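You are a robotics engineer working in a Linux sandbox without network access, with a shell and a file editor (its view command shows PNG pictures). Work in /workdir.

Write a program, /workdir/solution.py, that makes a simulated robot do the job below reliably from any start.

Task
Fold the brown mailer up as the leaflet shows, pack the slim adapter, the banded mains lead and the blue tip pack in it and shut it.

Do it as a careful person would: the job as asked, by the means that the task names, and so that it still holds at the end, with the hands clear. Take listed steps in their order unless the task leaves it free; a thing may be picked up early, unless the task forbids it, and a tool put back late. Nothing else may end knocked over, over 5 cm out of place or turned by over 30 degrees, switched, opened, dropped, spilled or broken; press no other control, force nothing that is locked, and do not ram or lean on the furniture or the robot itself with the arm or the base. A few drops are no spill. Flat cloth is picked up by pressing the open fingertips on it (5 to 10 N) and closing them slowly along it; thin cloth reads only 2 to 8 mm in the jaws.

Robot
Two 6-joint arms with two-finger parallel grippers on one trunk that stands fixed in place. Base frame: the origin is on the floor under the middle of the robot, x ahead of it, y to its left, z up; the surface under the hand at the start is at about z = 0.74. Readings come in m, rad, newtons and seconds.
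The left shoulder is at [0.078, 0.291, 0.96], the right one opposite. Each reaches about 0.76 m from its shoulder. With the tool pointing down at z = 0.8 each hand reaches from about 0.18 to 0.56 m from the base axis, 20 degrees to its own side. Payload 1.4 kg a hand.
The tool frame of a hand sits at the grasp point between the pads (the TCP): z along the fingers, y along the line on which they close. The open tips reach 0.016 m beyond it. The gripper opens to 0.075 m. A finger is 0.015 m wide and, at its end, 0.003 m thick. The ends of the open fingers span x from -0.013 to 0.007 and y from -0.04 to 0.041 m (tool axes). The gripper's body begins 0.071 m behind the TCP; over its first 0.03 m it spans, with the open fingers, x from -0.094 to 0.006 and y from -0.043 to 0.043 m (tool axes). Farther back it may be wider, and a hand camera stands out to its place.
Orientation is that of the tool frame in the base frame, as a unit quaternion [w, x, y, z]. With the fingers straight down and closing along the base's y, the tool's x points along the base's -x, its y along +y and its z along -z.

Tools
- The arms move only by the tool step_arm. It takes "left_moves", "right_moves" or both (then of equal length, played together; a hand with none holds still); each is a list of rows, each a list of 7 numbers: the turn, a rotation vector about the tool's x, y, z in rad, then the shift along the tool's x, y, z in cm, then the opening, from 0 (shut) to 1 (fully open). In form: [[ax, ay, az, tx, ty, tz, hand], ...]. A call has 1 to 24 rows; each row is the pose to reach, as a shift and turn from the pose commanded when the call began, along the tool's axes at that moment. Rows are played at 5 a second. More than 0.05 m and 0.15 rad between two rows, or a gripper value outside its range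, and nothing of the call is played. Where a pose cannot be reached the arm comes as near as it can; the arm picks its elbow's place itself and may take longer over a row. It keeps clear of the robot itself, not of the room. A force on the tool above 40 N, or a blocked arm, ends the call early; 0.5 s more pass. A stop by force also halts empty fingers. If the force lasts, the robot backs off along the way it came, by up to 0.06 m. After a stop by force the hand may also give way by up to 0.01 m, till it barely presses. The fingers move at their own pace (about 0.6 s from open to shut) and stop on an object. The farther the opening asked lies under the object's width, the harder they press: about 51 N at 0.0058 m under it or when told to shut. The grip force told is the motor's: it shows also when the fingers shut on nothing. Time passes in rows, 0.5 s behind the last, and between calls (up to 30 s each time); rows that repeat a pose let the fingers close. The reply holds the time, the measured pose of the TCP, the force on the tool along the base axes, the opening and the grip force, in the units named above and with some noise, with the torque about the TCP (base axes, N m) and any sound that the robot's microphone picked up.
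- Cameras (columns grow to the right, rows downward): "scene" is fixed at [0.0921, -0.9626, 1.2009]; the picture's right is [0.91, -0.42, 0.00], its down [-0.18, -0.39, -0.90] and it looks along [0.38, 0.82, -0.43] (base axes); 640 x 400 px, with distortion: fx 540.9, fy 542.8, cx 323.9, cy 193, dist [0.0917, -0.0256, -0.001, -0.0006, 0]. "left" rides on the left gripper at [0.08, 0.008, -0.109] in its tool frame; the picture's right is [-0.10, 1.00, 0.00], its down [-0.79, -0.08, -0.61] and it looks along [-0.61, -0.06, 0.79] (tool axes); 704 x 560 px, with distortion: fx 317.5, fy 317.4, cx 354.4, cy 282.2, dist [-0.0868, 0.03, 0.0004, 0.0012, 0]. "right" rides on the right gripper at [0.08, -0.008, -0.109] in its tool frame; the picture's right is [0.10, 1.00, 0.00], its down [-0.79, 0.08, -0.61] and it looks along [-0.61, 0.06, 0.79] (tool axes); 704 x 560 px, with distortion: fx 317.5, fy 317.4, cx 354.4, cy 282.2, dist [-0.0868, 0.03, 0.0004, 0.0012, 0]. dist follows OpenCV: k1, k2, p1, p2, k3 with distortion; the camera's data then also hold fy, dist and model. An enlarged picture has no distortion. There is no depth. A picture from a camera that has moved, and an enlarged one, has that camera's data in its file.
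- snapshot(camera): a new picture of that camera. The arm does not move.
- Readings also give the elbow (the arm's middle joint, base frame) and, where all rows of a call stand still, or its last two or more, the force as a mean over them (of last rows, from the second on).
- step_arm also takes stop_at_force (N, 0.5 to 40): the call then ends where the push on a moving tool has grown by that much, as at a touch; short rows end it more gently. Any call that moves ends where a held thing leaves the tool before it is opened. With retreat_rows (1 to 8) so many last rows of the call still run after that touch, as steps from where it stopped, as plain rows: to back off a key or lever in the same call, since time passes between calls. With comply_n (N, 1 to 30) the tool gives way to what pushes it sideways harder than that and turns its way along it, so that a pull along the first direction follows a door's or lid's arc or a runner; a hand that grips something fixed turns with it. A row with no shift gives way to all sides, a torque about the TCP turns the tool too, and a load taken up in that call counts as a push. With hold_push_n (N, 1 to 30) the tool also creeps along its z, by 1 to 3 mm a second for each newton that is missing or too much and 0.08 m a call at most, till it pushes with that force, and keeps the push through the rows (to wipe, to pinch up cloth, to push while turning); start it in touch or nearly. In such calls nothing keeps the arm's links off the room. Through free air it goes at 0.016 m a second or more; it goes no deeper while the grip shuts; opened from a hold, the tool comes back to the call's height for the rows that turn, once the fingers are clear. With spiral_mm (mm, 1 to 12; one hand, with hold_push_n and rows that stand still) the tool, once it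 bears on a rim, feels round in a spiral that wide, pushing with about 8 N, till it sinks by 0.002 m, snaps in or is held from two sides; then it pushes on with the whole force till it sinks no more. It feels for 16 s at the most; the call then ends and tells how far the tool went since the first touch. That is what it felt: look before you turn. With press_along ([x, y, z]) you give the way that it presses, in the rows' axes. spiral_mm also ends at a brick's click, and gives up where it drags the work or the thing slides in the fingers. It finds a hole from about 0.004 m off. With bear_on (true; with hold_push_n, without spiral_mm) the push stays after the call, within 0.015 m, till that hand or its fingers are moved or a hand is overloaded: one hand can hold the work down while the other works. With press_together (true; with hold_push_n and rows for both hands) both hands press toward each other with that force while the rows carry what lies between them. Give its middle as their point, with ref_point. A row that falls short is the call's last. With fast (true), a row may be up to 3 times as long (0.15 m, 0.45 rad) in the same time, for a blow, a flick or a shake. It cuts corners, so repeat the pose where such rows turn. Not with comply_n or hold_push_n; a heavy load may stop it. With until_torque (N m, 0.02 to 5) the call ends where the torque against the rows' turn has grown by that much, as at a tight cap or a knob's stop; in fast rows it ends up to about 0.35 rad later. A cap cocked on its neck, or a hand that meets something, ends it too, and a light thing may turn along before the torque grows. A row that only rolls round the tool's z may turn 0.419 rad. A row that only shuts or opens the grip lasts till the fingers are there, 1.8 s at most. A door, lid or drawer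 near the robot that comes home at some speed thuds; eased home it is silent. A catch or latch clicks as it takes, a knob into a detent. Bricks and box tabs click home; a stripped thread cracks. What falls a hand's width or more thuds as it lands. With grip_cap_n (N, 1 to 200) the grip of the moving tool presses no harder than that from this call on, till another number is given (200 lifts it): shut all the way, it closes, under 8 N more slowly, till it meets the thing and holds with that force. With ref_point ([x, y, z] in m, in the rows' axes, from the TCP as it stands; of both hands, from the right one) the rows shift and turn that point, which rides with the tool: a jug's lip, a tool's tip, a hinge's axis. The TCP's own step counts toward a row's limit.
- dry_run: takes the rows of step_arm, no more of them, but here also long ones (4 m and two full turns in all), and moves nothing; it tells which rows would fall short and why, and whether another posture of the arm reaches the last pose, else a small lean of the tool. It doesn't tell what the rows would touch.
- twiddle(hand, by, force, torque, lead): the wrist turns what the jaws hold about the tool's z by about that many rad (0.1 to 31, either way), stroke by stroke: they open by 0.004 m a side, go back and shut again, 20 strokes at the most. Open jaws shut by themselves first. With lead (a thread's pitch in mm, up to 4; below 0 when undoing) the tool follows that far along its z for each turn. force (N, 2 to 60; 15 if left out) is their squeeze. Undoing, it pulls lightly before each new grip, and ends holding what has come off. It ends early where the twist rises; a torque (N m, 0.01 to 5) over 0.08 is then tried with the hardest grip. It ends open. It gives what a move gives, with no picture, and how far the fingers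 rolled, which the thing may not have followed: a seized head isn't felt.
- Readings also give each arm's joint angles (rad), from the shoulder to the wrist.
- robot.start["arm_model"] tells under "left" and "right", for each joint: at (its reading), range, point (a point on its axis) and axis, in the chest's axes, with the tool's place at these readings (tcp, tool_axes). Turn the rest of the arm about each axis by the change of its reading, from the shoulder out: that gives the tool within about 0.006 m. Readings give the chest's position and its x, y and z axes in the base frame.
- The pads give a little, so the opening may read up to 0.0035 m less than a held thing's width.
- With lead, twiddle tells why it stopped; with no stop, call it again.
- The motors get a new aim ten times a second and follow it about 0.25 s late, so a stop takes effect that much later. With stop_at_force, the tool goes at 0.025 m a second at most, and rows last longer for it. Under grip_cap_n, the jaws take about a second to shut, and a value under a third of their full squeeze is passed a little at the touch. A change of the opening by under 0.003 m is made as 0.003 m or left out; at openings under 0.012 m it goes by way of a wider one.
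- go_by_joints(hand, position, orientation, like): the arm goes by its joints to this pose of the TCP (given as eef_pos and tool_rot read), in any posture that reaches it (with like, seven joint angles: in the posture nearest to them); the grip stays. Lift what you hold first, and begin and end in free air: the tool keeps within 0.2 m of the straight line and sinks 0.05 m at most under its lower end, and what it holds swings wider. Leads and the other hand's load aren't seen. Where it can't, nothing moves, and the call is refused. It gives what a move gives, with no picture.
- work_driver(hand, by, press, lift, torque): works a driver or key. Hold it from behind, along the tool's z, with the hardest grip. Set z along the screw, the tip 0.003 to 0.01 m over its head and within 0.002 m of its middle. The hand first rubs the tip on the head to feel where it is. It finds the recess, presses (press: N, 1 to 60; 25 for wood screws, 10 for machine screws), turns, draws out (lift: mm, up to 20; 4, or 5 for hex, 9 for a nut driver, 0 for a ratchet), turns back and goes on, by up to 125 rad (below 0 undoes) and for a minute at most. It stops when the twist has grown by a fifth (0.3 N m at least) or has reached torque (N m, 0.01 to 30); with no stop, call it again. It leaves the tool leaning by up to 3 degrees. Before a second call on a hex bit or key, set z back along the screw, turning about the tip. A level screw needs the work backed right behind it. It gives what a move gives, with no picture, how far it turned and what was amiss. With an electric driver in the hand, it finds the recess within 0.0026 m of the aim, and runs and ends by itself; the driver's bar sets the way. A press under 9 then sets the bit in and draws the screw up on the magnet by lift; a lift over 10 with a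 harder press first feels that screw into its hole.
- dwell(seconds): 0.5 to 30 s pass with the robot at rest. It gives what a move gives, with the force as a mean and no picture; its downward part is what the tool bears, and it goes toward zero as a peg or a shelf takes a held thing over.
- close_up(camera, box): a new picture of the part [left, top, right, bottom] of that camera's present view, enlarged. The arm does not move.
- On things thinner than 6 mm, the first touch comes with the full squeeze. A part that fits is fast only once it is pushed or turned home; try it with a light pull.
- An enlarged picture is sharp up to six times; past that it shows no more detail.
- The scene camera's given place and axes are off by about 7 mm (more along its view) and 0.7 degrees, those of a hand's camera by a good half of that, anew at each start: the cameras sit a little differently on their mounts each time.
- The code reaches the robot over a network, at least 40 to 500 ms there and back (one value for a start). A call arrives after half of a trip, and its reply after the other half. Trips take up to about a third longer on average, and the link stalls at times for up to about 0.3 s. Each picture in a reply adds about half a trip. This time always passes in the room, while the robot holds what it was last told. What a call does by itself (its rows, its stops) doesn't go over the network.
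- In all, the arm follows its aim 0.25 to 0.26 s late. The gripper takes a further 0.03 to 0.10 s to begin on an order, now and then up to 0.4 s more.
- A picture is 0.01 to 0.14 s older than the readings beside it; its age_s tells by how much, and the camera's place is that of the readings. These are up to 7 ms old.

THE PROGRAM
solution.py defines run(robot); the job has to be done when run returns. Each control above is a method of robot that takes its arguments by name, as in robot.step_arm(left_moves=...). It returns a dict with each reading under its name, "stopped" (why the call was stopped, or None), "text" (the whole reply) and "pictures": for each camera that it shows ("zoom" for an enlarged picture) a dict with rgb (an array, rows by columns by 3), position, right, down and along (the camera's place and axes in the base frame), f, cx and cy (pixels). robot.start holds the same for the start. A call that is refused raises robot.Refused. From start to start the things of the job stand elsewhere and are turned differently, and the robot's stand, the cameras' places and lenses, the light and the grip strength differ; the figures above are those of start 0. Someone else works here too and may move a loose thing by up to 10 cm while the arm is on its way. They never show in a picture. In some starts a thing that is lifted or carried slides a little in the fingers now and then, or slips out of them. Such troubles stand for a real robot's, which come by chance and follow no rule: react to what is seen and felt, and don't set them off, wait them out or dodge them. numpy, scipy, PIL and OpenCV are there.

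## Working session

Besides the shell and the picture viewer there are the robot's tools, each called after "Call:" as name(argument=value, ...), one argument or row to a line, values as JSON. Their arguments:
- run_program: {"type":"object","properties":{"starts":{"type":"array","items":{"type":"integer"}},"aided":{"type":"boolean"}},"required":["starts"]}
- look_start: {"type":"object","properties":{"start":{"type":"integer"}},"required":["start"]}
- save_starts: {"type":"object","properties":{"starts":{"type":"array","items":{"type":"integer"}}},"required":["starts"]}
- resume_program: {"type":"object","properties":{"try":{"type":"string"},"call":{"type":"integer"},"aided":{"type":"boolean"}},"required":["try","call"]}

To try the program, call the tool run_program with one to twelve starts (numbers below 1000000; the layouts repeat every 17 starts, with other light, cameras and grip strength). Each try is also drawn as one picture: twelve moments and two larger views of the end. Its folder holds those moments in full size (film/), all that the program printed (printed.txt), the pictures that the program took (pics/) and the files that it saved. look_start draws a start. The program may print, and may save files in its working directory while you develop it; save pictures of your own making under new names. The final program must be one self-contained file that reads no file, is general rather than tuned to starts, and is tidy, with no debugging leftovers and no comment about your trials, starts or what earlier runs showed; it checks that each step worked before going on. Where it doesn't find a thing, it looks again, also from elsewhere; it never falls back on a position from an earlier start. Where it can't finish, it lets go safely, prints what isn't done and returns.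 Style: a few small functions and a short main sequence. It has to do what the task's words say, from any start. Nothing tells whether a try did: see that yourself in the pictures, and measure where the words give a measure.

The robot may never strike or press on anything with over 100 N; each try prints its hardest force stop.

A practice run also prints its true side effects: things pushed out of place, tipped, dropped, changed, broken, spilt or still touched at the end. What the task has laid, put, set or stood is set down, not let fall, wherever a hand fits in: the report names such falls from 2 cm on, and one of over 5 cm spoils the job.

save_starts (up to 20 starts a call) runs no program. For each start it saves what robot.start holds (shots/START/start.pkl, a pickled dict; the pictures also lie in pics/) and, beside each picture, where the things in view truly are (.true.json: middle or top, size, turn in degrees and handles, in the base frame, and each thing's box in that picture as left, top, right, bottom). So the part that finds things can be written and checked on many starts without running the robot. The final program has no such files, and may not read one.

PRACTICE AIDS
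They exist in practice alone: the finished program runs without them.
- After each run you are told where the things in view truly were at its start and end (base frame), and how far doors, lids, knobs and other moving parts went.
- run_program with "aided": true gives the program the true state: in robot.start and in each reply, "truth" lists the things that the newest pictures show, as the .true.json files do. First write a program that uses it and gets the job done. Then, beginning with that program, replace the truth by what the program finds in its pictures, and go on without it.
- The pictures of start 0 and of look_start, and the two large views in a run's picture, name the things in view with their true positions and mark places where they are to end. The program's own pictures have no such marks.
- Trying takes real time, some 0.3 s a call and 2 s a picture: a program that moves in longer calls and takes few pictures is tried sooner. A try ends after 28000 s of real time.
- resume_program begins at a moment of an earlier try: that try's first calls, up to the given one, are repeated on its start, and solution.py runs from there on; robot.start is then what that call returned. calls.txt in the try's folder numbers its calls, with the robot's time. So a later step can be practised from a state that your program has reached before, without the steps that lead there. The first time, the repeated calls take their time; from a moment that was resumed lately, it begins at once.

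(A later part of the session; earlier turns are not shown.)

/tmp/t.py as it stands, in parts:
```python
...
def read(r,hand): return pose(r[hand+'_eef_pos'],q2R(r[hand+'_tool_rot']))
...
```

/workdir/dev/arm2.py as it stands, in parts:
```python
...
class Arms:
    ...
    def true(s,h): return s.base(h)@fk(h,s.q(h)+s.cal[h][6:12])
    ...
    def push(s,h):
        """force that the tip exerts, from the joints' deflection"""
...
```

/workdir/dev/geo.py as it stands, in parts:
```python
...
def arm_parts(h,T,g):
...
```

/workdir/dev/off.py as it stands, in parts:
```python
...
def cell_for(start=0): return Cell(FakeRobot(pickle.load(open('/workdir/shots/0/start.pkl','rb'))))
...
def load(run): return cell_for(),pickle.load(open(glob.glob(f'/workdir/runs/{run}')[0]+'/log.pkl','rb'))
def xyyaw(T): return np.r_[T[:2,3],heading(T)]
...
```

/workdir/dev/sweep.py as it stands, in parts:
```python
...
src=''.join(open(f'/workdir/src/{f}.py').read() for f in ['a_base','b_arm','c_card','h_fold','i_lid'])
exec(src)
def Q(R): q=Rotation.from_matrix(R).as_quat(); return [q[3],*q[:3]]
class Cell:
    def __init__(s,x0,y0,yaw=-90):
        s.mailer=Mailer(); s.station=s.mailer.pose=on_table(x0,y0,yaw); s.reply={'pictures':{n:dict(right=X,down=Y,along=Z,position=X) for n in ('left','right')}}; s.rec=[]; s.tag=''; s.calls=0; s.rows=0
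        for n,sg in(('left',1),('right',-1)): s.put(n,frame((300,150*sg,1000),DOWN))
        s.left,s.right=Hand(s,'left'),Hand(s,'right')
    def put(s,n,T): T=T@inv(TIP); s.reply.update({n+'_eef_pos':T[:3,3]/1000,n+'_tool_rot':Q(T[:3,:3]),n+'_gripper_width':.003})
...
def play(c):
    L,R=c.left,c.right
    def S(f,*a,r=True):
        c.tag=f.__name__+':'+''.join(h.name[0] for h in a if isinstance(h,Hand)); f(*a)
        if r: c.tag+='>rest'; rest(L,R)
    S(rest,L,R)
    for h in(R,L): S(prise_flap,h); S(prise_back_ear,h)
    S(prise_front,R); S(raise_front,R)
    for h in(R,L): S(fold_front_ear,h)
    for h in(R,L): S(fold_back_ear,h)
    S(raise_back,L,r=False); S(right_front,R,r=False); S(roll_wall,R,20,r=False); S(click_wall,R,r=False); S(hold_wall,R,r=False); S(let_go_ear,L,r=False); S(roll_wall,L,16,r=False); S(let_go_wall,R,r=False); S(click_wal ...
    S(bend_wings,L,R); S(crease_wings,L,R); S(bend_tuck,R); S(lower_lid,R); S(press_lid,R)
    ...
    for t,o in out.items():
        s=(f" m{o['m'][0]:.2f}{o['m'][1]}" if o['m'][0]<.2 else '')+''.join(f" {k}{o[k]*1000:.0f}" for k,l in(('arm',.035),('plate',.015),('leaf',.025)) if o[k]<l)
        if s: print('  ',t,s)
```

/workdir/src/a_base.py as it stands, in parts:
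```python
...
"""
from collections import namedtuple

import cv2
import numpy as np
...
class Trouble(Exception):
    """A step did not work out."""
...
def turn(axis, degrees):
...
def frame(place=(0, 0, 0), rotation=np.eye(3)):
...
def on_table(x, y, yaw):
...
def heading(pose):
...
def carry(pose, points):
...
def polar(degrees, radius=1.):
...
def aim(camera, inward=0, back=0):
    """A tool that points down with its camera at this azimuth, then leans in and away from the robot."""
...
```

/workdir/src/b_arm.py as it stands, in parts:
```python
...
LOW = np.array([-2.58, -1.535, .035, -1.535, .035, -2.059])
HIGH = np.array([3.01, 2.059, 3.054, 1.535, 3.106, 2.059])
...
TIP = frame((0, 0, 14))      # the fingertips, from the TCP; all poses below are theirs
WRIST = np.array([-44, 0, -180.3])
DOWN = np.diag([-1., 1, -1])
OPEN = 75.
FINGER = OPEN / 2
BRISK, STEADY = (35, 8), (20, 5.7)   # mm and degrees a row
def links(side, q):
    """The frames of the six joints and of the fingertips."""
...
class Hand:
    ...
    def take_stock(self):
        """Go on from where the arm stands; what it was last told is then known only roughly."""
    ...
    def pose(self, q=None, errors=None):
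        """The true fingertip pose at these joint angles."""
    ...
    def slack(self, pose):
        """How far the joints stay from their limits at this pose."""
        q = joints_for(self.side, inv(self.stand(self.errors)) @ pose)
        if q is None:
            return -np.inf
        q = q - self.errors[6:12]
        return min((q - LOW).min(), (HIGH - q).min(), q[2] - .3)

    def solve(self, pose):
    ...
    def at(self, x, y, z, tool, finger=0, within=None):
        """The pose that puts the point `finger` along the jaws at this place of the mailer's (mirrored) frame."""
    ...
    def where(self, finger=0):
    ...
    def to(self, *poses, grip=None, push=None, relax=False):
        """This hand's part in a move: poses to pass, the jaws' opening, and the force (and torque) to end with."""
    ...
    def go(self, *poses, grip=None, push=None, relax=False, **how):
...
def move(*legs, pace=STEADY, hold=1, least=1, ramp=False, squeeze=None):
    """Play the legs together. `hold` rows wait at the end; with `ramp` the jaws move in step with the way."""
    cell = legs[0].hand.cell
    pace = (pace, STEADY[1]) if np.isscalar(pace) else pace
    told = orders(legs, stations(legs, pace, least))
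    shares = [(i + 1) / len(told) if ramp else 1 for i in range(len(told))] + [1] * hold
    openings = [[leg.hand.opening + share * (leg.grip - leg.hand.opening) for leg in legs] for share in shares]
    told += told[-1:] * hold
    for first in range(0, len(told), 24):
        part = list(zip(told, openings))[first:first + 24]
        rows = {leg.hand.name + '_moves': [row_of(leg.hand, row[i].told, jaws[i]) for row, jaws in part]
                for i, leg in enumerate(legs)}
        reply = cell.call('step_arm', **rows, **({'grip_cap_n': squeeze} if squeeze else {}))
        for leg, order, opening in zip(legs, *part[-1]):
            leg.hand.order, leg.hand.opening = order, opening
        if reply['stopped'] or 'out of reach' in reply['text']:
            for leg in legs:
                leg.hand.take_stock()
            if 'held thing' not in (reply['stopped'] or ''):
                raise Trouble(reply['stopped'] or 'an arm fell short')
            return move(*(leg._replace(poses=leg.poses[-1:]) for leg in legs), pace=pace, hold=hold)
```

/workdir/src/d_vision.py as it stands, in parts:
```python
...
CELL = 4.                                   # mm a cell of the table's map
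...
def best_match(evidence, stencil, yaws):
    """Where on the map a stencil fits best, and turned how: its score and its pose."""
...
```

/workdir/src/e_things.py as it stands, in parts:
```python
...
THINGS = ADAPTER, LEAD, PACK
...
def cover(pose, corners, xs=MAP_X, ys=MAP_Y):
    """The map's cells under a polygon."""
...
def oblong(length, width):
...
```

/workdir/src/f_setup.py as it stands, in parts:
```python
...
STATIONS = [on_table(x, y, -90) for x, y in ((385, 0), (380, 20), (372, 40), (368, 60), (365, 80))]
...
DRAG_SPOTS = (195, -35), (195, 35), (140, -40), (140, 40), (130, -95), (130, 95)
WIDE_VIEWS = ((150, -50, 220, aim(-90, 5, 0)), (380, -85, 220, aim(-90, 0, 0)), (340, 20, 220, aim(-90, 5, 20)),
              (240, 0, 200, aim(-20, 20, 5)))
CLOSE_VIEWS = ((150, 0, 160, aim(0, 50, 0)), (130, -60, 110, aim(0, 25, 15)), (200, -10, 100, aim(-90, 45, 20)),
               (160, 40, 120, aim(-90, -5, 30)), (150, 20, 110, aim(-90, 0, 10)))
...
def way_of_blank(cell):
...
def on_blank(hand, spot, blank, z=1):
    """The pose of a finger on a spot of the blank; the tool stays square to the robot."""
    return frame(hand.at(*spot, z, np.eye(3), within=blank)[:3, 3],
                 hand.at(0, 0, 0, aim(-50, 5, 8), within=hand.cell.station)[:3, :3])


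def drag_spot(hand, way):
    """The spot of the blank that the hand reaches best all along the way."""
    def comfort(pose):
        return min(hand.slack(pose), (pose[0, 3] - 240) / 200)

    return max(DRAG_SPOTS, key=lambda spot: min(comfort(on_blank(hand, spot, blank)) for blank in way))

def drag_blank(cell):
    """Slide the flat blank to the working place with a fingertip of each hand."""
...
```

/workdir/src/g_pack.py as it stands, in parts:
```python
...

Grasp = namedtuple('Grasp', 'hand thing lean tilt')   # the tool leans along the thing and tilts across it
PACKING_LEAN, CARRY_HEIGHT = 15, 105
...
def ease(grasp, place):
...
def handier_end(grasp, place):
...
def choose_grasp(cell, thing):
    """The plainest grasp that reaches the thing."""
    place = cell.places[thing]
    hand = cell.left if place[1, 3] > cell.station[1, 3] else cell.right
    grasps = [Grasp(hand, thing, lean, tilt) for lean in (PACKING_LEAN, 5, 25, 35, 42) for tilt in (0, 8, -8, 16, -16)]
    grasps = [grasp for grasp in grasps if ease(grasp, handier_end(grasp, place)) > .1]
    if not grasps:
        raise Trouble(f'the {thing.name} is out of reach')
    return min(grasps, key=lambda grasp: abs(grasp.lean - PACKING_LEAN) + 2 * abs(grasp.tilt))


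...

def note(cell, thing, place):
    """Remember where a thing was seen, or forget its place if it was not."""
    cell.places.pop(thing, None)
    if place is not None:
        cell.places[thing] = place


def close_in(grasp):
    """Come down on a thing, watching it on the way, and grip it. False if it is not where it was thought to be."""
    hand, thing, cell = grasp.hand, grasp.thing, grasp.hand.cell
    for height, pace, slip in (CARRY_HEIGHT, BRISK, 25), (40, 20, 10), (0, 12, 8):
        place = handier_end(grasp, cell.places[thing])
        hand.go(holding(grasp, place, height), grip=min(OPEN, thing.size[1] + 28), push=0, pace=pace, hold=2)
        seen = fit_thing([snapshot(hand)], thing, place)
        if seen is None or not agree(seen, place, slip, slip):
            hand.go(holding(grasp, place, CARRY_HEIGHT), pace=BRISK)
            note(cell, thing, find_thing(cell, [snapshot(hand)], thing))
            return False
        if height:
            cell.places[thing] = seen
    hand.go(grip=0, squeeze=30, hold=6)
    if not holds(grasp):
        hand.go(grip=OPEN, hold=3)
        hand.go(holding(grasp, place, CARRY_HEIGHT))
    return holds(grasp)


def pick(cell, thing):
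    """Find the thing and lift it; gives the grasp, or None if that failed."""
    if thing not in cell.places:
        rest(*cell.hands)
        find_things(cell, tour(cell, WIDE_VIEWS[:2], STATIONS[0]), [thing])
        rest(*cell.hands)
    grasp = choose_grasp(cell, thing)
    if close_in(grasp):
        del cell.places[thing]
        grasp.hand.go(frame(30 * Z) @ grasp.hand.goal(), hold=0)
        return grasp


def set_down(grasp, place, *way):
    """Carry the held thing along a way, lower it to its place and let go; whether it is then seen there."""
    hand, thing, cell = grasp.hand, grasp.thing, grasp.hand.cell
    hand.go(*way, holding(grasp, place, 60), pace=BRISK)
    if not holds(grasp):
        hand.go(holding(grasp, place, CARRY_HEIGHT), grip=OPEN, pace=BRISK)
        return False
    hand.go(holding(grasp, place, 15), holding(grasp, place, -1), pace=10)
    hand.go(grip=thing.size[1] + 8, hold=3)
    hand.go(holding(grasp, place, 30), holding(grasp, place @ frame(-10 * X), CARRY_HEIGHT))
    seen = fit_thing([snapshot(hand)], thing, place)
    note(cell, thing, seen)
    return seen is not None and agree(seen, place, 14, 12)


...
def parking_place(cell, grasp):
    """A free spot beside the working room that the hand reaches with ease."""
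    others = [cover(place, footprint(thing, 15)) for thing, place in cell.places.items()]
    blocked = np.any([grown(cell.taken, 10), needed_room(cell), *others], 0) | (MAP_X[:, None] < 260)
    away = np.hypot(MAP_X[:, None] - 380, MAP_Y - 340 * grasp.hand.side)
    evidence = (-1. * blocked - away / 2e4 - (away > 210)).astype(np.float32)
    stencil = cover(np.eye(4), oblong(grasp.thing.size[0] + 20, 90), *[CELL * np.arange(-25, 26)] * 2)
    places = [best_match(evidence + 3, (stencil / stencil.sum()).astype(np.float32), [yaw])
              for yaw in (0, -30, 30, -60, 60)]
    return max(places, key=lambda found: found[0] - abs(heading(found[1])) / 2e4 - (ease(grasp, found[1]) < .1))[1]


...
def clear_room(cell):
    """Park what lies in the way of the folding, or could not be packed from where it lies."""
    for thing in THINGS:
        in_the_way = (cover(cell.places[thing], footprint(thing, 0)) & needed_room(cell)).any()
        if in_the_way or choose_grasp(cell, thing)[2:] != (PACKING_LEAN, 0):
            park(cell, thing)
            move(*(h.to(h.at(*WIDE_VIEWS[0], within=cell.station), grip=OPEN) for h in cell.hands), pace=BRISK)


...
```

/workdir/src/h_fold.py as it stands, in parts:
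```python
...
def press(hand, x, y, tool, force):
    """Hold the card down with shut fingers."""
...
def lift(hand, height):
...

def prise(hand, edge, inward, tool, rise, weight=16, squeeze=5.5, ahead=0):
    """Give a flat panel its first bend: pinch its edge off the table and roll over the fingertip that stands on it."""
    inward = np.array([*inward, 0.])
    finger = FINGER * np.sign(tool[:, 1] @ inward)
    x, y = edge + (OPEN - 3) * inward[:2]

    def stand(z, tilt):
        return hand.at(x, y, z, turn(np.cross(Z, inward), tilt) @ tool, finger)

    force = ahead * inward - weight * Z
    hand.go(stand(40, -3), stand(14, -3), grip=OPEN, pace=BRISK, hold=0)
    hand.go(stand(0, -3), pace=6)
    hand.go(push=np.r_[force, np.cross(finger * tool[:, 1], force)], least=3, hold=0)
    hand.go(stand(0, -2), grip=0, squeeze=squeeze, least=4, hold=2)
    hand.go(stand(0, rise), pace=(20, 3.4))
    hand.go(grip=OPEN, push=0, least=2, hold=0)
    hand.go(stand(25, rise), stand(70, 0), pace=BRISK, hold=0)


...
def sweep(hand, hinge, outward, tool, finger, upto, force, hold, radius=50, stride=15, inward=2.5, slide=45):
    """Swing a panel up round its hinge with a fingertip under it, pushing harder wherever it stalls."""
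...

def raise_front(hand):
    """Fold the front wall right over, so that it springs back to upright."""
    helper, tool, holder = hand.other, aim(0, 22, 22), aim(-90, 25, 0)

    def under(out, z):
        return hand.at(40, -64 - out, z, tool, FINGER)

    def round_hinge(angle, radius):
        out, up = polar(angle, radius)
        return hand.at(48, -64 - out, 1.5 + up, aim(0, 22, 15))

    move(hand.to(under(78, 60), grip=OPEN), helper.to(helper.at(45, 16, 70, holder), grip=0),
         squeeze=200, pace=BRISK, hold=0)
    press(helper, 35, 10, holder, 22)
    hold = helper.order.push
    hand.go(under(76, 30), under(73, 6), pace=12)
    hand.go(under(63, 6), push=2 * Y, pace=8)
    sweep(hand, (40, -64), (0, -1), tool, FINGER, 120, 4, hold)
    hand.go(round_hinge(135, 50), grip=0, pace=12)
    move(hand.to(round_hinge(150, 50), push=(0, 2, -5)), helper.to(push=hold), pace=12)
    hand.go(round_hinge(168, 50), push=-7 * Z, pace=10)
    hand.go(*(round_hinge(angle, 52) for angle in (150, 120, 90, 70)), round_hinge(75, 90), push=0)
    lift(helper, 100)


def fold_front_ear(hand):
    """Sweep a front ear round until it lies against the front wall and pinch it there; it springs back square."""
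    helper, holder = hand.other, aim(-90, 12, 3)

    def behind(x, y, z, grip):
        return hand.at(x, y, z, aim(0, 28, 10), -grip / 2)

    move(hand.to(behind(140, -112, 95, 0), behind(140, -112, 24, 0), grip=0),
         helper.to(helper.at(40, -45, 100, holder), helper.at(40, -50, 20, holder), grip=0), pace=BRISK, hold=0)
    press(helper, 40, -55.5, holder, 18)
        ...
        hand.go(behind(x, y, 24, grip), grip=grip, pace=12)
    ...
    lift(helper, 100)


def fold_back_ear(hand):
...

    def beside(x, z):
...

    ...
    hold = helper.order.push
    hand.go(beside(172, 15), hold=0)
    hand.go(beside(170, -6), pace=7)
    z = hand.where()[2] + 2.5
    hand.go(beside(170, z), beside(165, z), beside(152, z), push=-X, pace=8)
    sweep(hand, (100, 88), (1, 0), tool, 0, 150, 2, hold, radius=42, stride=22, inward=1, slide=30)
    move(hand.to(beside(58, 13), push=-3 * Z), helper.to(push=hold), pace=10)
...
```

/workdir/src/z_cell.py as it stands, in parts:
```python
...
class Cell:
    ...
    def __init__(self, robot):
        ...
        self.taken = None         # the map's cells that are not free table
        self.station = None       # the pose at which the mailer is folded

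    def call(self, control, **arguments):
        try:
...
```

```bash
cd /workdir; python3 - <<'E'
import re
p='src/b_arm.py'; s=open(p).read()
s=s.replace("""DOWN = np.diag([-1., 1, -1])
""","""BULK = [(x, y * sign, z) for sign in (1, -1) for x, y, z in      # corners of the fingers, the body and the camera
        ((7, 52, -52), (7, 60, -86), (-97, 60, -72), (-97, 60, -86), (7, 43, -115), (-94, 43, -115), (102, 13, -122))]
PEDESTAL = np.array([200, 432, 872])   # the corner of the room that the arms keep out of
DOWN = np.diag([-1., 1, -1])
""")
s=s.replace('''        """How far the joints stay from their limits at this pose."""''','''        """How far the joints stay from their limits at this pose, and the hand from the robot's pedestal."""''')
s=s.replace("""        return min((q - LOW).min(), (HIGH - q).min(), q[2] - .3)
""","""        gap = (np.abs(carry(links(self.side, q)[6], BULK)) - PEDESTAL).max(1).min()
        return min((q - LOW).min(), (HIGH - q).min(), q[2] - .3, gap / 120)
""")
old=s[s.index("        if reply['stopped'] or 'out of reach'"):]
new='''        if reply['stopped']:
            idle = [hand.to() for hand in cell.hands if hand.order.push.any() and hand.name + '_moves' not in rows]
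            for hand in cell.hands:
                hand.take_stock()
            if 'held thing' not in reply['stopped']:
                raise Trouble(reply['stopped'])
            return move(*(leg._replace(poses=leg.poses[-1:]) for leg in legs), *idle, pace=pace, hold=hold)
        short = [hand for hand in cell.hands if f'{hand.name} hand out of reach' in reply['text']]
        for hand in short:
            hand.take_stock()
        if short:
            raise Trouble(f'the {short[0].name} arm fell short')
'''
s=s.replace(old,new); open(p,'w').write(s)
p='src/f_setup.py'; s=open(p).read()
s=s.replace('''    def comfort(pose):
        return min(hand.slack(pose), (pose[0, 3] - 240) / 200)

    return max(DRAG_SPOTS, key=lambda spot: min(comfort(on_blank(hand, spot, blank)) for blank in way))''','''    return max(DRAG_SPOTS, key=lambda spot: min(hand.slack(on_blank(hand, spot, blank)) for blank in way))''')
open(p,'w').write(s)
p='src/g_pack.py'; s=open(p).read()
s=s.replace("""    grasps = [Grasp(hand, thing, lean, tilt) for lean in (PACKING_LEAN, 5, 25, 35, 42) for tilt in (0, 8, -8, 16, -16)]
""","""    grasps = [Grasp(hand, thing, lean, tilt)
              for lean in (PACKING_LEAN, -15, -5, 5, 25, 35, 42) for tilt in (0, 8, -8, 16, -16, 24, -24)]
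""")
open(p,'w').write(s)
E
cd dev; cat > t17.py <<'E'
exec(open('off.py').read())
import json,geo
def M(T): T=T@inv(TIP); T=T.copy(); T[:3,3]/=1000; return T
c=cell_for(0)
def G(th):
    try: g=choose_grasp(c,th); return g[2:] if g[2:]!=(15,0) else '.', round(ease(g,handier_end(g,c.places[th])),2)
    except Trouble: return 'NO',xyyaw(c.places[th])
for s in range(17):
    T={}
    for f in glob.glob(f'/workdir/shots/{s}/pics/*.true.json'):
        for t in json.load(open(f))['things']: T[t['name']]=t
    F=lambda n:on_table(*(1000*np.array(T[n]['centre'][:2])),T[n]['yaw'])
    c.places={th:F(th.name) for th in THINGS}; c.mailer.pose=F('brown mailer'); c.station=STATIONS[2]; tool=aim(-50,5,8); o=[]
    rec=[]; move=lambda *legs,**k:rec.append(legs); drag_blank(c)
    o=[(round(min(l.hand.slack(Q) for legs in rec[:2]+rec[4:5]+rec[6:] for l in legs if l.hand is h for Q in l.poses),2),round(1000*min(geo.gap(geo.arm_parts(h.name,M(l.poses[0]),0)[:-1],geo.PLATE)[0] for l in rec[1] if l.hand is h))) for h in c.hands]
    o.append((0,round(1000*geo.gap(*[geo.arm_parts(l.hand.name,M(l.poses[0]),0) for l in rec[1]])[0])))
    print(s,*[G(th) for th in THINGS],np.array(o).ravel(),*[xyyaw(c.places[th]).round().astype(int) for th in THINGS])
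for v in WIDE_VIEWS+CLOSE_VIEWS: print([round(h.slack(h.at(*v,within=S)),2) for h in c.hands for S in (STATIONS[0],STATIONS[-1])],end=' ')
E
python3 t17.py
```

```text
0 ('.', 0.46) ('.', 0.67) ('.', 0.76) [ -0.54 143.    -0.56 144.     0.   105.  ] [411 278  -7] [ 544  354 -165] [ 369 -336  -59]
1 ('.', 0.19) ((-15, 0), 0.24) ((5, 0), 0.17) [ -0.54  24.    -0.56 128.     0.   162.  ] [ 378  418 -177] [322 277 -10] [ 323 -346 -148]
2 ((-15, -24), 0.13) ('.', 0.61) ('.', 0.54) [ -0.54 153.    -0.56 130.     0.    91.  ] [247 276  60] [398 320  82] [ 345 -441   60]
3 ('.', 0.38) ((-5, 0), 0.1) ('.', 0.28) [ -0.54  75.    -0.56 160.     0.   188.  ] [296 535  -3] [319 426  30] [ 304 -165  117]
4 ('.', 0.42) ('.', 0.52) ('.', 0.74) [ -0.54 154.    -0.56 208.     0.   113.  ] [328 297  65] [544 308 -49] [ 474 -341  -38]
5 ((-5, 0), 0.24) ('.', 0.71) ('.', 0.5) [ -0.54 113.    -0.56 247.     0.   189.  ] [343 263 -17] [522 371 173] [ 390 -286    1]
6 ((-15, 0), 0.3) ('.', 0.61) ('.', 0.2) [ -0.54 117.    -0.56  84.     0.    94.  ] [ 328  338 -179] [469 285 -68] [ 294 -350 -120]
7 ('.', 0.65) ('.', 0.51) ('.', 0.52) [ -0.54 151.    -0.56 156.     0.    90.  ] [ 368  275 -109] [486 251  69] [ 344 -424 -116]
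8 ('.', 0.67) ((15, -8), 0.37) ('.', 0.38) [ -0.54 146.     -inf 214.     0.   171.  ] [454 442 -30] [571 463 120] [ 370 -227   23]
9 ('.', 0.68) ((35, 0), 0.31) ('.', 0.81) [ -0.54 138.    -0.56 121.     0.   105.  ] [370 348 -65] [645  92  14] [ 432 -449  -12]
10 ('.', 0.57) ('.', 0.62) ('.', 0.5) [ -0.54 103.    -0.56  52.     0.    97.  ] [318 469 101] [508 243 123] [ 320 -291   89]
11 ('.', 0.48) ((15, 8), 0.33) ('.', 0.74) [ -0.54 150.     -inf 256.     0.   119.  ] [ 465  253 -102] [ 601  313 -100] [ 418 -324 -166]
12 ('.', 0.41) ('.', 0.82) ('.', 0.67) [ -0.54 163.    -0.56 157.     0.   109.  ] [405 388  -8] [ 444  283 -155] [ 465 -458  119]
13 ((25, 0), 0.11) ('.', 0.71) ((5, -24), 0.12) [ -0.54 108.    -0.56 102.     0.    89.  ] [301 319 126] [508 231 143] [ 233 -379 -117]
14 ((-5, 0), 0.17) ('.', 0.51) ('.', 0.55) [ -0.54 181.    -0.56 143.     0.   113.  ] [ 333  317 -158] [585 225 165] [ 345 -379   79]
15 ('.', 0.2) ('.', 0.41) ('.', 0.34) [ -0.54 174.    -0.56 100.     0.   109.  ] [ 307  480 -176] [466 464 108] [ 368 -137   19]
16 ('.', 0.7) ('.', 0.54) ('.', 0.75) [-0.54 49.   -0.56 55.    0.   80.  ] [406 391 133] [ 566  180 -178] [ 362 -246   77]
[0.24, 0.25, 0.24, 0.23] [0.24, 0.23, 0.24, 0.24] [0.57, 0.52, 0.57, 0.6] [0.43, 0.34, 0.43, 0.52] [0.67, 0.29, 0.67, 0.74] [0.38, 0.29, 0.38, 0.29] [0.33, 0.19, 0.33, 0.19] [0.63, 0.46, 0.63, 0.46] [0.69, 0.67, 0.69, 0.66] 
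```

```bash
cd /workdir/dev; python3 - <<'E'
import pickle,numpy as np
np.set_printoptions(precision=1,suppress=True,linewidth=200)
for run in '080_start9','080_start10':
  M=pickle.load(open(f'/workdir/runs/{run}/moves.pkl','rb'))
  for tag in '3.prise','5.prise','4.prise','7.prise':
    print(run,tag,*[f"{v['where']}w{v['width']:.0f}" for m in M if m[0].startswith(tag) and len(m[3])==1 for v in m[3].values()][:5])
E
```

```text
080_start9 3.prise [214.7  -7.3  11.9]w75 [212.5  -1.6   5. ]w75 [214.   -2.5   3.8]w75 [212.5  -3.    4.4]w66 [202.5  -2.2  25.8]w61
080_start9 5.prise [211.4  -7.2  13.3]w75 [209.5  -0.7   5.7]w75 [210.7  -1.1   4.2]w74 [209.2  -1.9   4.2]w72 [199.2  -1.2  25.5]w63
080_start9 4.prise [125.3  86.3  11.5]w75 [125.2  87.1   6.5]w75 [128.1  85.6   3.9]w75 [127.1  83.9   3.5]w73 [115.9  85.8  20.3]w51
080_start9 7.prise [  61.9 -102.1    8.9]w75 [ 58.8 -98.9   5.6]w75 [ 60.  -99.7   4.1]w74 [  60.3 -100.4    3.7]w67 [ 59.9 -91.   21.6]w64
080_start10 3.prise [217.9   9.2   7.9]w75 [217.6   9.3   4.1]w75 [218.4   8.4   3.1]w75 [212.8   7.3   3.1]w64 [202.5   8.5  24.1]w60
080_start10 5.prise [207.5  -8.9  10.6]w75 [207.1  -1.    7.4]w75 [208.4  -1.2   6.9]w74 [211.4  -1.5   5.7]w62 [188.5   0.4   9.4]w10
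080_start10 4.prise [134.6  96.3   6.9]w75 [130.3 101.7   5.7]w75 [132.2 100.1   3.2]w75 [131.8  99.2   3.1]w66 [122.3 100.4  20.2]w55
080_start10 7.prise [ 64.9 -91.7   8.3]w75 [ 65.4 -90.8   7.4]w75 [ 67.  -91.4   3.6]w75 [ 66.6 -90.9   3.9]w60 [ 65.9 -64.    6. ]w10
```

```bash
cd /workdir; python3 - <<'E'
p='src/h_fold.py'; s=open(p).read()
s=s.replace('''def prise(hand, edge, inward, tool, rise, weight=16, squeeze=5.5, ahead=0):''','''def feel_table(hand, pose):
    """Touch the table under this pose; gives the shift that lets the fingertip skim over it."""
    hand.go(frame(15 * Z) @ pose, hold=0)
    hand.go(frame(-6 * Z) @ pose, pace=7)
    return frame(((hand.pose() - pose)[2, 3] + 3) * Z)


def prise(hand, edge, inward, tool, rise, weight=16, squeeze=5.5, ahead=0):''')
s=s.replace("x, y = edge + (OPEN - 3) * inward[:2]","x, y = edge + (OPEN - 6 - 3 * hand.cell.attempt) * inward[:2]")
s=s.replace('''    hand.go(stand(40, -3), stand(14, -3), grip=OPEN, pace=BRISK, hold=0)
    hand.go(stand(0, -3), pace=6)
''','''    hand.go(stand(50, -3), stand(22, -3), grip=OPEN, pace=BRISK, hold=0)
    hand.go(stand(0, -3), pace=6)
''')
s=s.replace('''    hand.go(stand(0, rise), pace=(20, 3.4))
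''','''    finger *= .85
    hand.go(stand(0, rise), pace=(20, 3.4))
''')
a=s.index('def raise_front'); b=s.index('def fold_front_ear')
s=s[:a]+'''def raise_front(hand):
    """Swing the front wall up by its edge or, if a finger fits under it, right over; it springs back part way."""
    helper, holder = hand.other, aim(-90, 25, 0)
    out, up = polar(hand.cell.mailer.angles['front'], 68)
    low = up < 28
    tool = aim(0, 22, 8 if low else 15)

    def under(out, z):
        return hand.at(42, -64 - out, z, tool, FINGER)

    move(hand.to(under(out + 9, up + 50), grip=OPEN), helper.to(helper.at(45, 20, 80, holder), grip=0),
         squeeze=200, pace=BRISK, hold=0)
    press(helper, 35, 15, holder, 22)
    hold = helper.order.push
    skim = feel_table(hand, under(out + 9, 0)) if low else frame((up - 22) * Z)
    hand.go(skim @ under(out + 9, 0), pace=12, hold=0)
    hand.go(skim @ under(out - 6, 0), push=3 * Y, pace=8)
    if low:
        sweep(hand, (42, -64), (0, -1), tool, FINGER, 85, 4, hold, inward=3.5, slide=60)
    else:
        sweep(hand, (42, -64), (0, -1), tool, FINGER, 150, 4, hold, slide=0)
        move(hand.to(under(*polar(166, 50)), push=-7 * Z), helper.to(push=hold), pace=10)
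        hand.go(*(under(*polar(angle, 52)) for angle in (150, 120)), push=0, hold=0)
    move(hand.to(under(2, 55), under(25, 60), under(45, 62), under(50, 110), push=0), helper.to(push=hold), hold=0)
    lift(helper, 100)


'''+s[b:]
s=s.replace('''    hand.go(beside(172, 15), hold=0)
    hand.go(beside(170, -6), pace=7)
    z = hand.where()[2] + 2.5
    hand.go(beside(170, z), beside(165, z), beside(152, z), push=-X, pace=8)
''','''    skim = feel_table(hand, beside(171, 0))
    hand.go(*(skim @ beside(x, 0) for x in (170, 165, 152)), push=-X, pace=8)
''')
open(p,'w').write(s)
p='src/z_cell.py'; s=open(p).read()
s=s.replace("""        self.station = None       # the pose at which the mailer is folded
""","""        self.station = None       # the pose at which the mailer is folded
        self.attempt = 0          # how often the present step has been tried before
""")
open(p,'w').write(s)

p='src/g_pack.py'; s=open(p).read()
a=s.index("Grasp = namedtuple"); b=s.index("def note(")
s=s[:a]+'''Grasp = namedtuple('Grasp', 'hand thing way_round along lean tilt')
CARRY_HEIGHT = 105


def packing_grasp(hand, thing, way_round=0):
    """The grasp that fits in the mailer: across the thing's near end, leaning toward the lid."""
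    return Grasp(hand, thing, way_round, -25 * (thing.size[0] > OPEN), 15, 0)


def awkwardness(grasp):
    change = np.subtract(grasp[3:], packing_grasp(*grasp[:2])[3:])
    return np.abs(change) @ (.3, 1, 3) + grasp.way_round % 180 / 5


def span(grasp):
    return grasp.thing.size[0 if grasp.way_round % 180 else 1]


def holding(grasp, place, height=0):
    """The pose that holds a thing this high over a place whose x runs along the thing."""
    hand, thing, way_round, along, lean, tilt = grasp
    return hand.at(0, along, thing.size[2] / 2 - 3 + abs(tilt) / 4 + height, turn(Y, tilt) @ aim(-90, 0, lean),
                   within=place @ frame(rotation=turn(Z, way_round - 90)))


def ease(grasp, place):
    return min(grasp.hand.slack(holding(grasp, place, height)) for height in (0, CARRY_HEIGHT))


def choose_grasp(cell, thing):
    """The plainest grasp that reaches the thing with some room to spare."""
    place, long = cell.places[thing], thing.size[0] > OPEN
    hand = cell.left if place[1, 3] > cell.station[1, 3] else cell.right
    kinds = product(range(0, 360, 180 if long else 90), (-25, 0, 25) if long else (0,), range(-15, 46, 10),
                    (0, 8, -8, 15, -15))
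    eases = {grasp: ease(grasp, place) for grasp in (Grasp(hand, thing, *kind) for kind in kinds)}
    best = max(eases, key=lambda grasp: 500 * min(eases[grasp], .15) + eases[grasp] - awkwardness(grasp))
    if eases[best] < .02:
        raise Trouble(f'the {thing.name} is out of reach')
    return best


def holds(grasp):
    return abs(grasp.hand.width - span(grasp)) < 5


'''+s[b:]
s=s.replace("""        place = handier_end(grasp, cell.places[thing])
        hand.go(holding(grasp, place, height), grip=min(OPEN, thing.size[1] + 28), push=0, pace=pace, hold=2)""","""        place = cell.places[thing]
        hand.go(holding(grasp, place, height), grip=min(OPEN, span(grasp) + 28), push=0, pace=pace, hold=2)""")
s=s.replace("hand.go(grip=thing.size[1] + 8, hold=3)","hand.go(grip=span(grasp) + 8, hold=3)")
s=s.replace("holding(grasp, place @ frame(-10 * X), CARRY_HEIGHT))\n    seen","frame(-10 * X) @ holding(grasp, place, CARRY_HEIGHT))\n    seen")
s=s.replace('''        return grasp


def set_down''','''        return grasp._replace(way_round=grasp.way_round % 180)


def set_down''')
s=s.replace('''    stencil = cover(np.eye(4), oblong(grasp.thing.size[0] + 20, 90), *[CELL * np.arange(-25, 26)] * 2)
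    places = [best_match(evidence + 3, (stencil / stencil.sum()).astype(np.float32), [yaw])
              for yaw in (0, -30, 30, -60, 60)]
    return max(places, key=lambda found: found[0] - abs(heading(found[1])) / 2e4 - (ease(grasp, found[1]) < .1))[1]
''','''    stencil = cover(np.eye(4), oblong(max(grasp.thing.size[0] + 20, 90), 90), *[CELL * np.arange(-25, 26)] * 2)

    def merit(score, place):
        later = max(ease(packing_grasp(*grasp[:2], way_round), place) for way_round in (0, 180))
        return score - abs(heading(place)) / 2e4 + min(ease(grasp, place), later, .25)

    found = [best_match(evidence + 3, (stencil / stencil.sum()).astype(np.float32), [yaw]) for yaw in range(-180, 180, 30)]
    return max(found, key=lambda pair: merit(*pair))[1]
''')
s=s.replace("choose_grasp(cell, thing)[2:] != (PACKING_LEAN, 0)","awkwardness(choose_grasp(cell, thing))")
open(p,'w').write(s)
p='src/a_base.py'; s=open(p).read()
s=s.replace("from collections import namedtuple\n","from collections import namedtuple\nfrom itertools import product\n"); open(p,'w').write(s)
E
cd dev; sed -i "s/g\[2:\] if g\[2:\]!=(15,0) else '.', round(ease(g,handier_end(g,c.places\[th\])),2)/g[2:] if awkwardness(g) else '.', round(ease(g,c.places[th]),2)/; s/rec\[:2\]+rec\[4:5\]+rec\[6:\]/rec[:2]+rec[4:5]/; s/,\*\[xyyaw(c.places\[th\]).round().astype(int) for th in THINGS\]//" t17.py; python3 t17.py; sed -i "s/s.station=s.mailer.pose/s.attempt=0; s.station=s.mailer.pose/; s/('plate',.015)/('plate',.04)/; s/S(prise_front,R); S(raise_front,R)/S(prise_front,R); c.mailer.angles['front']=12; S(raise_front,R); c.mailer.angles['front']=42; S(raise_front,R)/" sweep.py; python3 sweep.py "[(365,80),(385,0)]"
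```

```text
0 ('.', 0.46) ('.', 0.67) ('.', 0.76) [  0.64 143.     0.67 144.     0.   105.  ]
1 ('.', 0.19) ((0, 25, 15, 0), 0.14) ((180, 0, 5, 0), 0.17) [ -0.04  24.     0.72 128.     0.   162.  ]
2 ((0, 25, -15, 0), 0.13) ('.', 0.61) ('.', 0.54) [  0.61 153.     0.69 130.     0.    91.  ]
3 ('.', 0.38) ((0, 25, 15, 0), 0.18) ('.', 0.28) [  0.54  75.     0.29 160.     0.   188.  ]
4 ('.', 0.42) ('.', 0.52) ('.', 0.74) [  0.63 154.     0.47 208.     0.   113.  ]
5 ((0, 25, 15, 0), 0.32) ('.', 0.71) ('.', 0.5) [  0.72 113.     0.29 247.     0.   189.  ]
6 ((180, 25, 15, 0), 0.19) ('.', 0.61) ('.', 0.2) [  0.71 117.     0.56  84.     0.    94.  ]
7 ('.', 0.65) ('.', 0.51) ('.', 0.52) [  0.53 151.     0.67 156.     0.    90.  ]
8 ('.', 0.67) ((180, -25, 15, -8), 0.37) ('.', 0.38) [  0.7 146.   -inf 214.    0.  171. ]
9 ('.', 0.68) ((0, -25, 35, 0), 0.31) ('.', 0.81) [  0.56 138.     0.74 121.     0.   105.  ]
10 ('.', 0.57) ('.', 0.62) ('.', 0.5) [  0.74 103.     0.25  52.     0.    97.  ]
11 ('.', 0.48) ((180, -25, 15, 8), 0.33) ('.', 0.74) [  0.63 150.     -inf 256.     0.   119.  ]
12 ('.', 0.41) ('.', 0.82) ('.', 0.67) [  0.59 163.     0.64 157.     0.   109.  ]
13 ((180, 25, 15, 0), 0.24) ('.', 0.71) ((90, 0, -15, 0), 0.13) [  0.7  108.     0.73 102.     0.    89.  ]
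14 ((180, 25, 15, 0), 0.26) ('.', 0.51) ('.', 0.55) [  0.56 181.     0.66 143.     0.   113.  ]
15 ('.', 0.2) ('.', 0.41) ('.', 0.34) [  0.64 174.     0.61 100.     0.   109.  ]
16 ('.', 0.7) ('.', 0.54) ('.', 0.75) [ 0.25 49.    0.28 55.    0.   80.  ]
[0.24, 0.25, 0.24, 0.23] [0.24, 0.23, 0.24, 0.24] [0.57, 0.52, 0.57, 0.6] [0.43, 0.34, 0.43, 0.52] [0.67, 0.29, 0.67, 0.74] [0.38, 0.29, 0.38, 0.29] [0.33, 0.19, 0.33, 0.19] [0.63, 0.46, 0.63, 0.46] [0.69, 0.67, 0.69, 0.66] Traceback (most recent call last):
  File "/workdir/dev/sweep.py", line 40, in <module>
    try: play(c)
         ~~~~^^^
  File "/workdir/dev/sweep.py", line 28, in play
    S(rest,L,R)
    ~^^^^^^^^^^
  File "/workdir/dev/sweep.py", line 26, in S
    c.tag=f.__name__+':'+''.join(h.name[0] for h in a if isinstance(h,Hand)); f(*a)
                                                                              ~^^^^
  File "<string>", line 389, in rest
  File "/workdir/dev/sweep.py", line 21, in move
    _move(*legs,**k)
    ~~~~~^^^^^^^^^^^
  File "<string>", line 323, in move
AttributeError: 'Cell' object has no attribute 'hands'
```

```bash
cd /workdir/dev; sed -i "s/s.left,s.right=Hand(s,'left'),Hand(s,'right')/s.hands=s.left,s.right=Hand(s,'left'),Hand(s,'right')/" sweep.py; python3 sweep.py "[(365,80),(385,0)]"; cat > t22.py <<'E'
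exec(open('off.py').read())
import json
c=cell_for(0)
for tool in (-50,5,8),(-50,5,0),(-25,5,0),(-25,12,-5),(0,10,0):
  def on_blank(hand, spot, blank, z=1): return frame(hand.at(*spot, z, np.eye(3), within=blank)[:3, 3], hand.at(0, 0, 0, aim(*tool), within=hand.cell.station)[:3, :3])
  o=[]
  for s in range(17):
    T={}
    for f in glob.glob(f'/workdir/shots/{s}/pics/*.true.json'):
        for t in json.load(open(f))['things']: T[t['name']]=t
    F=lambda n:on_table(*(1000*np.array(T[n]['centre'][:2])),T[n]['yaw'])
    c.mailer.pose=F('brown mailer'); c.station=STATIONS[4 if s in(3,10,15) else 0]; way=way_of_blank(c)
    o.append([min(h.slack(frame(z*Z)@on_blank(h,drag_spot(h,way),b)) for b,z in [(b,0) for b in way]+[(way[0],110)]) for h in c.hands])
    if s in(1,8,11) and tool==(-50,5,8): print(s,xyyaw(c.mailer.pose),[drag_spot(h,way) for h in c.hands])
  print(tool,*np.array(o).T,sep='\n')
E
python3 t22.py
```

```text
TROUBLE raise_front:r a panel would not swing up
== 365 80 calls 70 rows 350
   rest:lr  m0.16r4
   prise_front:r  plate35
   raise_front:r  plate29
TROUBLE raise_front:r a panel would not swing up
== 385 0 calls 70 rows 349
   rest:lr  m0.19l4
   prise_back_ear:r  leaf0
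1 [286. -53. -58.] [(130, 95), (195, 35)]
8 [428. 160. -78.] [(140, 40), (195, -35)]
11 [439. -39. -54.] [(130, 95), (195, -35)]
(-50, 5, 8)
[ 0.64 -0.04  0.61  0.54  0.63  0.72  0.71  0.53  0.7   0.62  0.74  0.63  0.65  0.7   0.6   0.64  0.25]
[0.67 0.72 0.69 0.23 0.47 0.33 0.56 0.67 0.4  0.74 0.25 0.4  0.64 0.73 0.66 0.61 0.28]
(-50, 5, 0)
[0.56 0.09 0.58 0.62 0.54 0.53 0.52 0.48 0.51 0.41 0.56 0.52 0.44 0.51 0.36 0.41 0.38]
[0.47 0.52 0.61 0.23 0.45 0.18 0.58 0.59 0.27 0.54 0.38 0.29 0.47 0.56 0.52 0.43 0.41]
(-25, 5, 0)
[0.64 0.34 0.6  0.64 0.63 0.61 0.66 0.58 0.52 0.6  0.58 0.53 0.47 0.64 0.58 0.45 0.62]
[0.5  0.55 0.62 0.27 0.48 0.24 0.59 0.61 0.3  0.65 0.57 0.34 0.5  0.58 0.54 0.53 0.63]
(-25, 12, -5)
[0.58 0.4  0.53 0.52 0.58 0.59 0.58 0.54 0.54 0.57 0.59 0.6  0.55 0.62 0.49 0.4  0.56]
[0.55 0.57 0.59 0.31 0.44 0.13 0.56 0.5  0.29 0.58 0.54 0.22 0.56 0.63 0.6  0.56 0.56]
(0, 10, 0)
[0.66 0.31 0.65 0.55 0.64 0.7  0.7  0.61 0.57 0.5  0.65 0.63 0.51 0.62 0.46 0.38 0.6 ]
[0.57 0.65 0.69 0.43 0.55 0.38 0.68 0.65 0.45 0.7  0.6  0.44 0.54 0.65 0.57 0.57 0.64]
```

```bash
cd /workdir/dev; sed -i 's/aim(-50, 5, 8)/aim(0, 10, 0)/' ../src/f_setup.py; sed -i 's/^exec(src)/exec(src); FLEX=0*FLEX; BACKLASH=0*BACKLASH/' sweep.py; python3 sweep.py "[(365,80)]"; python3 t17.py | cut -d'[' -f2 | head -17 | tr '\n' ' '
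```

```text
== 365 80 calls 286 rows 1506
   rest:lr  m0.16r4
   prise_front:r  plate35
   raise_front:r  arm28 plate29
   fold_front_ear:r  arm34 plate29
   fold_front_ear:l  m0.20l3 arm33 plate20
   fold_back_ear:r  leaf8
   right_front:r  plate35
   roll_wall:r  plate31
   click_wall:r  arm35 plate35
   let_go_ear:l  plate33
   roll_wall:l  plate21
   let_go_wall:r  plate30
   click_wall:l  plate30
   let_go_wall:l  plate30
   bend_wings:lr  m0.06l6 plate34
   crease_wings:lr  m0.20l6
  0.66 153.     0.57 209.     0.   114.  ]   0.31  81.     0.65 170.     0.   103.  ]   0.65 165.     0.69 141.     0.   110.  ]   0.55 140.     0.43 223.     0.   183.  ]   0.64 166.     0.37 272.     0.   105.  ]   0.63 177.     0.38 270.     0.   131.  ]   0.62 181.     0.68 147.     0.    95.  ]   0.61 161.     0.65 168.     0.   114.  ]   0.57 133.     0.45 210.     0.   169.  ]   0.5 201.    0.7 133.    0.  113. ]   0.65 167.     0.6  113.     0.    94.  ]   0.63 166.     0.32 291.     0.   164.  ]   0.51 227.     0.54 222.     0.   114.  ]   0.62 171.     0.65 166.     0.    89.  ]   0.46 245.     0.57 207.     0.   115.  ]   0.38 283.     0.57 162.     0.    79.  ]   0.6  111.     0.64 116.     0.    78.  ] 
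```

```bash
cd /workdir/dev; python3 - <<'E'
import json,glob,numpy as np
for s in range(17):
    T={}
    for f in glob.glob(f'/workdir/shots/{s}/pics/*.true.json'):
        for t in json.load(open(f))['things']: T[t['name']]=t
    print(s,*[f"{n}:{np.round(1000*np.array(t.get('centre') or t.get('top'))[:2]).astype(int)}{t.get('yaw')}" for n,t in T.items() if not n.startswith('brown mailer ') and n not in('slim adapter','banded mains lead','blue tip pack')])
E
cat lay.py tops.py | head -40; python3 sweep.py "[(375,100),(385,110),(385,0)]"
```

```text
0 brown mailer:[366 -27]-78.0
1 brown mailer:[286 -53]-58.0
2 brown mailer:[336  -9]-95.0
3 brown mailer:[364 133]-55.0 tape measure:[395 625]-20.0
4 brown mailer:[407 -23]-67.0
5 brown mailer:[426 -10]-45.0
6 brown mailer:[293  21]-98.0
7 brown mailer:[348 -80]-88.0
8 brown mailer:[428 160]-78.0
9 brown mailer:[352 -76]-104.0
10 brown mailer:[269  52]-103.0
11 brown mailer:[439 -39]-54.0
12 brown mailer:[410 -18]-91.0
13 brown mailer:[297 -24]-91.0
14 brown mailer:[412   2]-98.0
15 brown mailer:[364 130]-119.0
16 brown mailer:[239  24]-89.0
from fit0 import *
import geo
ims=[]
for s in range(17):
    im=np.full((330,400,3),235,np.uint8); th=truth(s); B=blank_pose(s)
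    w=lambda P:np.round(np.c_[200-np.asarray(P)[:,1]*330,310-np.asarray(P)[:,0]*330]).astype(np.int32)
    o=outline(HALF); O=np.c_[o,0*o[:,0]]
    cv2.fillPoly(im,[w(geo.tf(B,O))],(220,170,110))
    cv2.polylines(im,[w(geo.tf(pose([.385,.02,0],Rz(-90)),O))],True,(0,150,0))
    for n,t in th.items():
        if n.startswith('brown mailer') or 'size' not in t: continue
        a,b=np.array(t['size'][:2])/2; P=geo.tf(pose([*t['centre']],Rz(t.get('yaw',0))),np.array([[a,b,0],[-a,b,0],[-a,-b,0],[a,-b,0]]))
        cv2.fillPoly(im,[w(P)],(40,80,220) if 'blue' in n else (20,20,20) if n in('slim adapter','banded mains lead') else (200,60,60))
    cv2.putText(im,str(s),(5,20),0,.6,(0,0,0)); cv2.line(im,(0,310-62),(400,310-62),(150,150,150)); im[0]=im[:,0]=0
    ims.append(im)
ims+=[ims[0]*0]*3
Image.fromarray(np.vstack([np.hstack(ims[i:i+4]) for i in range(0,20,4)])).save('../pics/a.png'); print(list(th))
from fit0 import *
P,N=allsamples()
ims=[]
res=.003
X,Y=np.meshgrid(np.arange(.65,-.65,-res),np.arange(1.0,0.05,-res)); W=np.stack([Y,X,0*X+.742],-1)
for s in range(17):
    B=blank_pose(s); im=np.zeros(X.shape+(3,),np.uint8)
    for h in ['scene','left','right']:
        p=load(f'../shots/{s}/pics/000_{h}'); C=campose(p); m=np.ones(p['rgb'].shape[:2],np.uint8)
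        if h!='scene':
            C=B@fit(p,inv(B)@C,P,N)[0]; m=(~handmask(p)).astype(np.uint8); m[380:]=0
        uv=pj(p,C,W).astype(np.float32); Yc=(W-C[:3,3])@C[:3,:3]
        a=cv2.remap(p['rgb'],uv[...,0],uv[...,1],cv2.INTER_LINEAR); k=(cv2.remap(m,uv[...,0],uv[...,1],cv2.INTER_NEAREST)>0)&(np.hypot(Yc[...,0],Yc[...,1])<1.7*Yc[...,2])
        if h=='left': k&=(X>0)|(im.sum(2)==0)
        if h=='right': k&=(X<=0)|(im.sum(2)==0)
        im[k]=a[k]
    for x in np.arange(.1,1,.1):
        for y in np.arange(-.6,.61,.1): cv2.circle(im,(int((.65-y)/res),int((1-x)/res)),2 if abs(x-.4)<.01 and abs(y)<.01 else 1,(255,0,0),-1)
    cv2.putText(im,str(s),(5,20),0,.7,(255,255,0),2); ims.append(im)
ims+=[0*im]*3
Image.fromarray(np.vstack([np.hstack(ims[i*4:i*4+4]) for i in range(5)])).save('../pics/a.png')
TROUBLE prise_back_ear:r a place is out of the right hand's reach
== 375 100 calls 14 rows 80
   rest:lr  m0.14r4
   prise_flap:r  m0.18r4
   prise_back_ear:r  m-9.00r1
TROUBLE prise_back_ear:r a place is out of the right hand's reach
== 385 110 calls 14 rows 80
   rest:lr  m0.14r4
   prise_flap:r  m0.11r4
   prise_back_ear:r  m-9.00r1
== 385 0 calls 286 rows 1505
   rest:lr  m0.20l4
   prise_back_ear:r  leaf0
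   raise_front:r  arm28
   fold_front_ear:r  arm34
   fold_front_ear:l  arm34
   fold_back_ear:r  leaf0
   raise_back:l  leaf10
   roll_wall:r  leaf19
   click_wall:r  arm33
```

```bash
cd /workdir/dev; sed -e 's/for s in range(17):/for s in (3,10,15,8,16,14):/' -e 's/^ims+=.*//' -e 's/ims\[i\*4:i\*4+4\]) for i in range(5)/ims[i*3:i*3+3]) for i in range(2)/' tops.py > t23.py; python3 t23.py && echo ok
```

```text
ok
```

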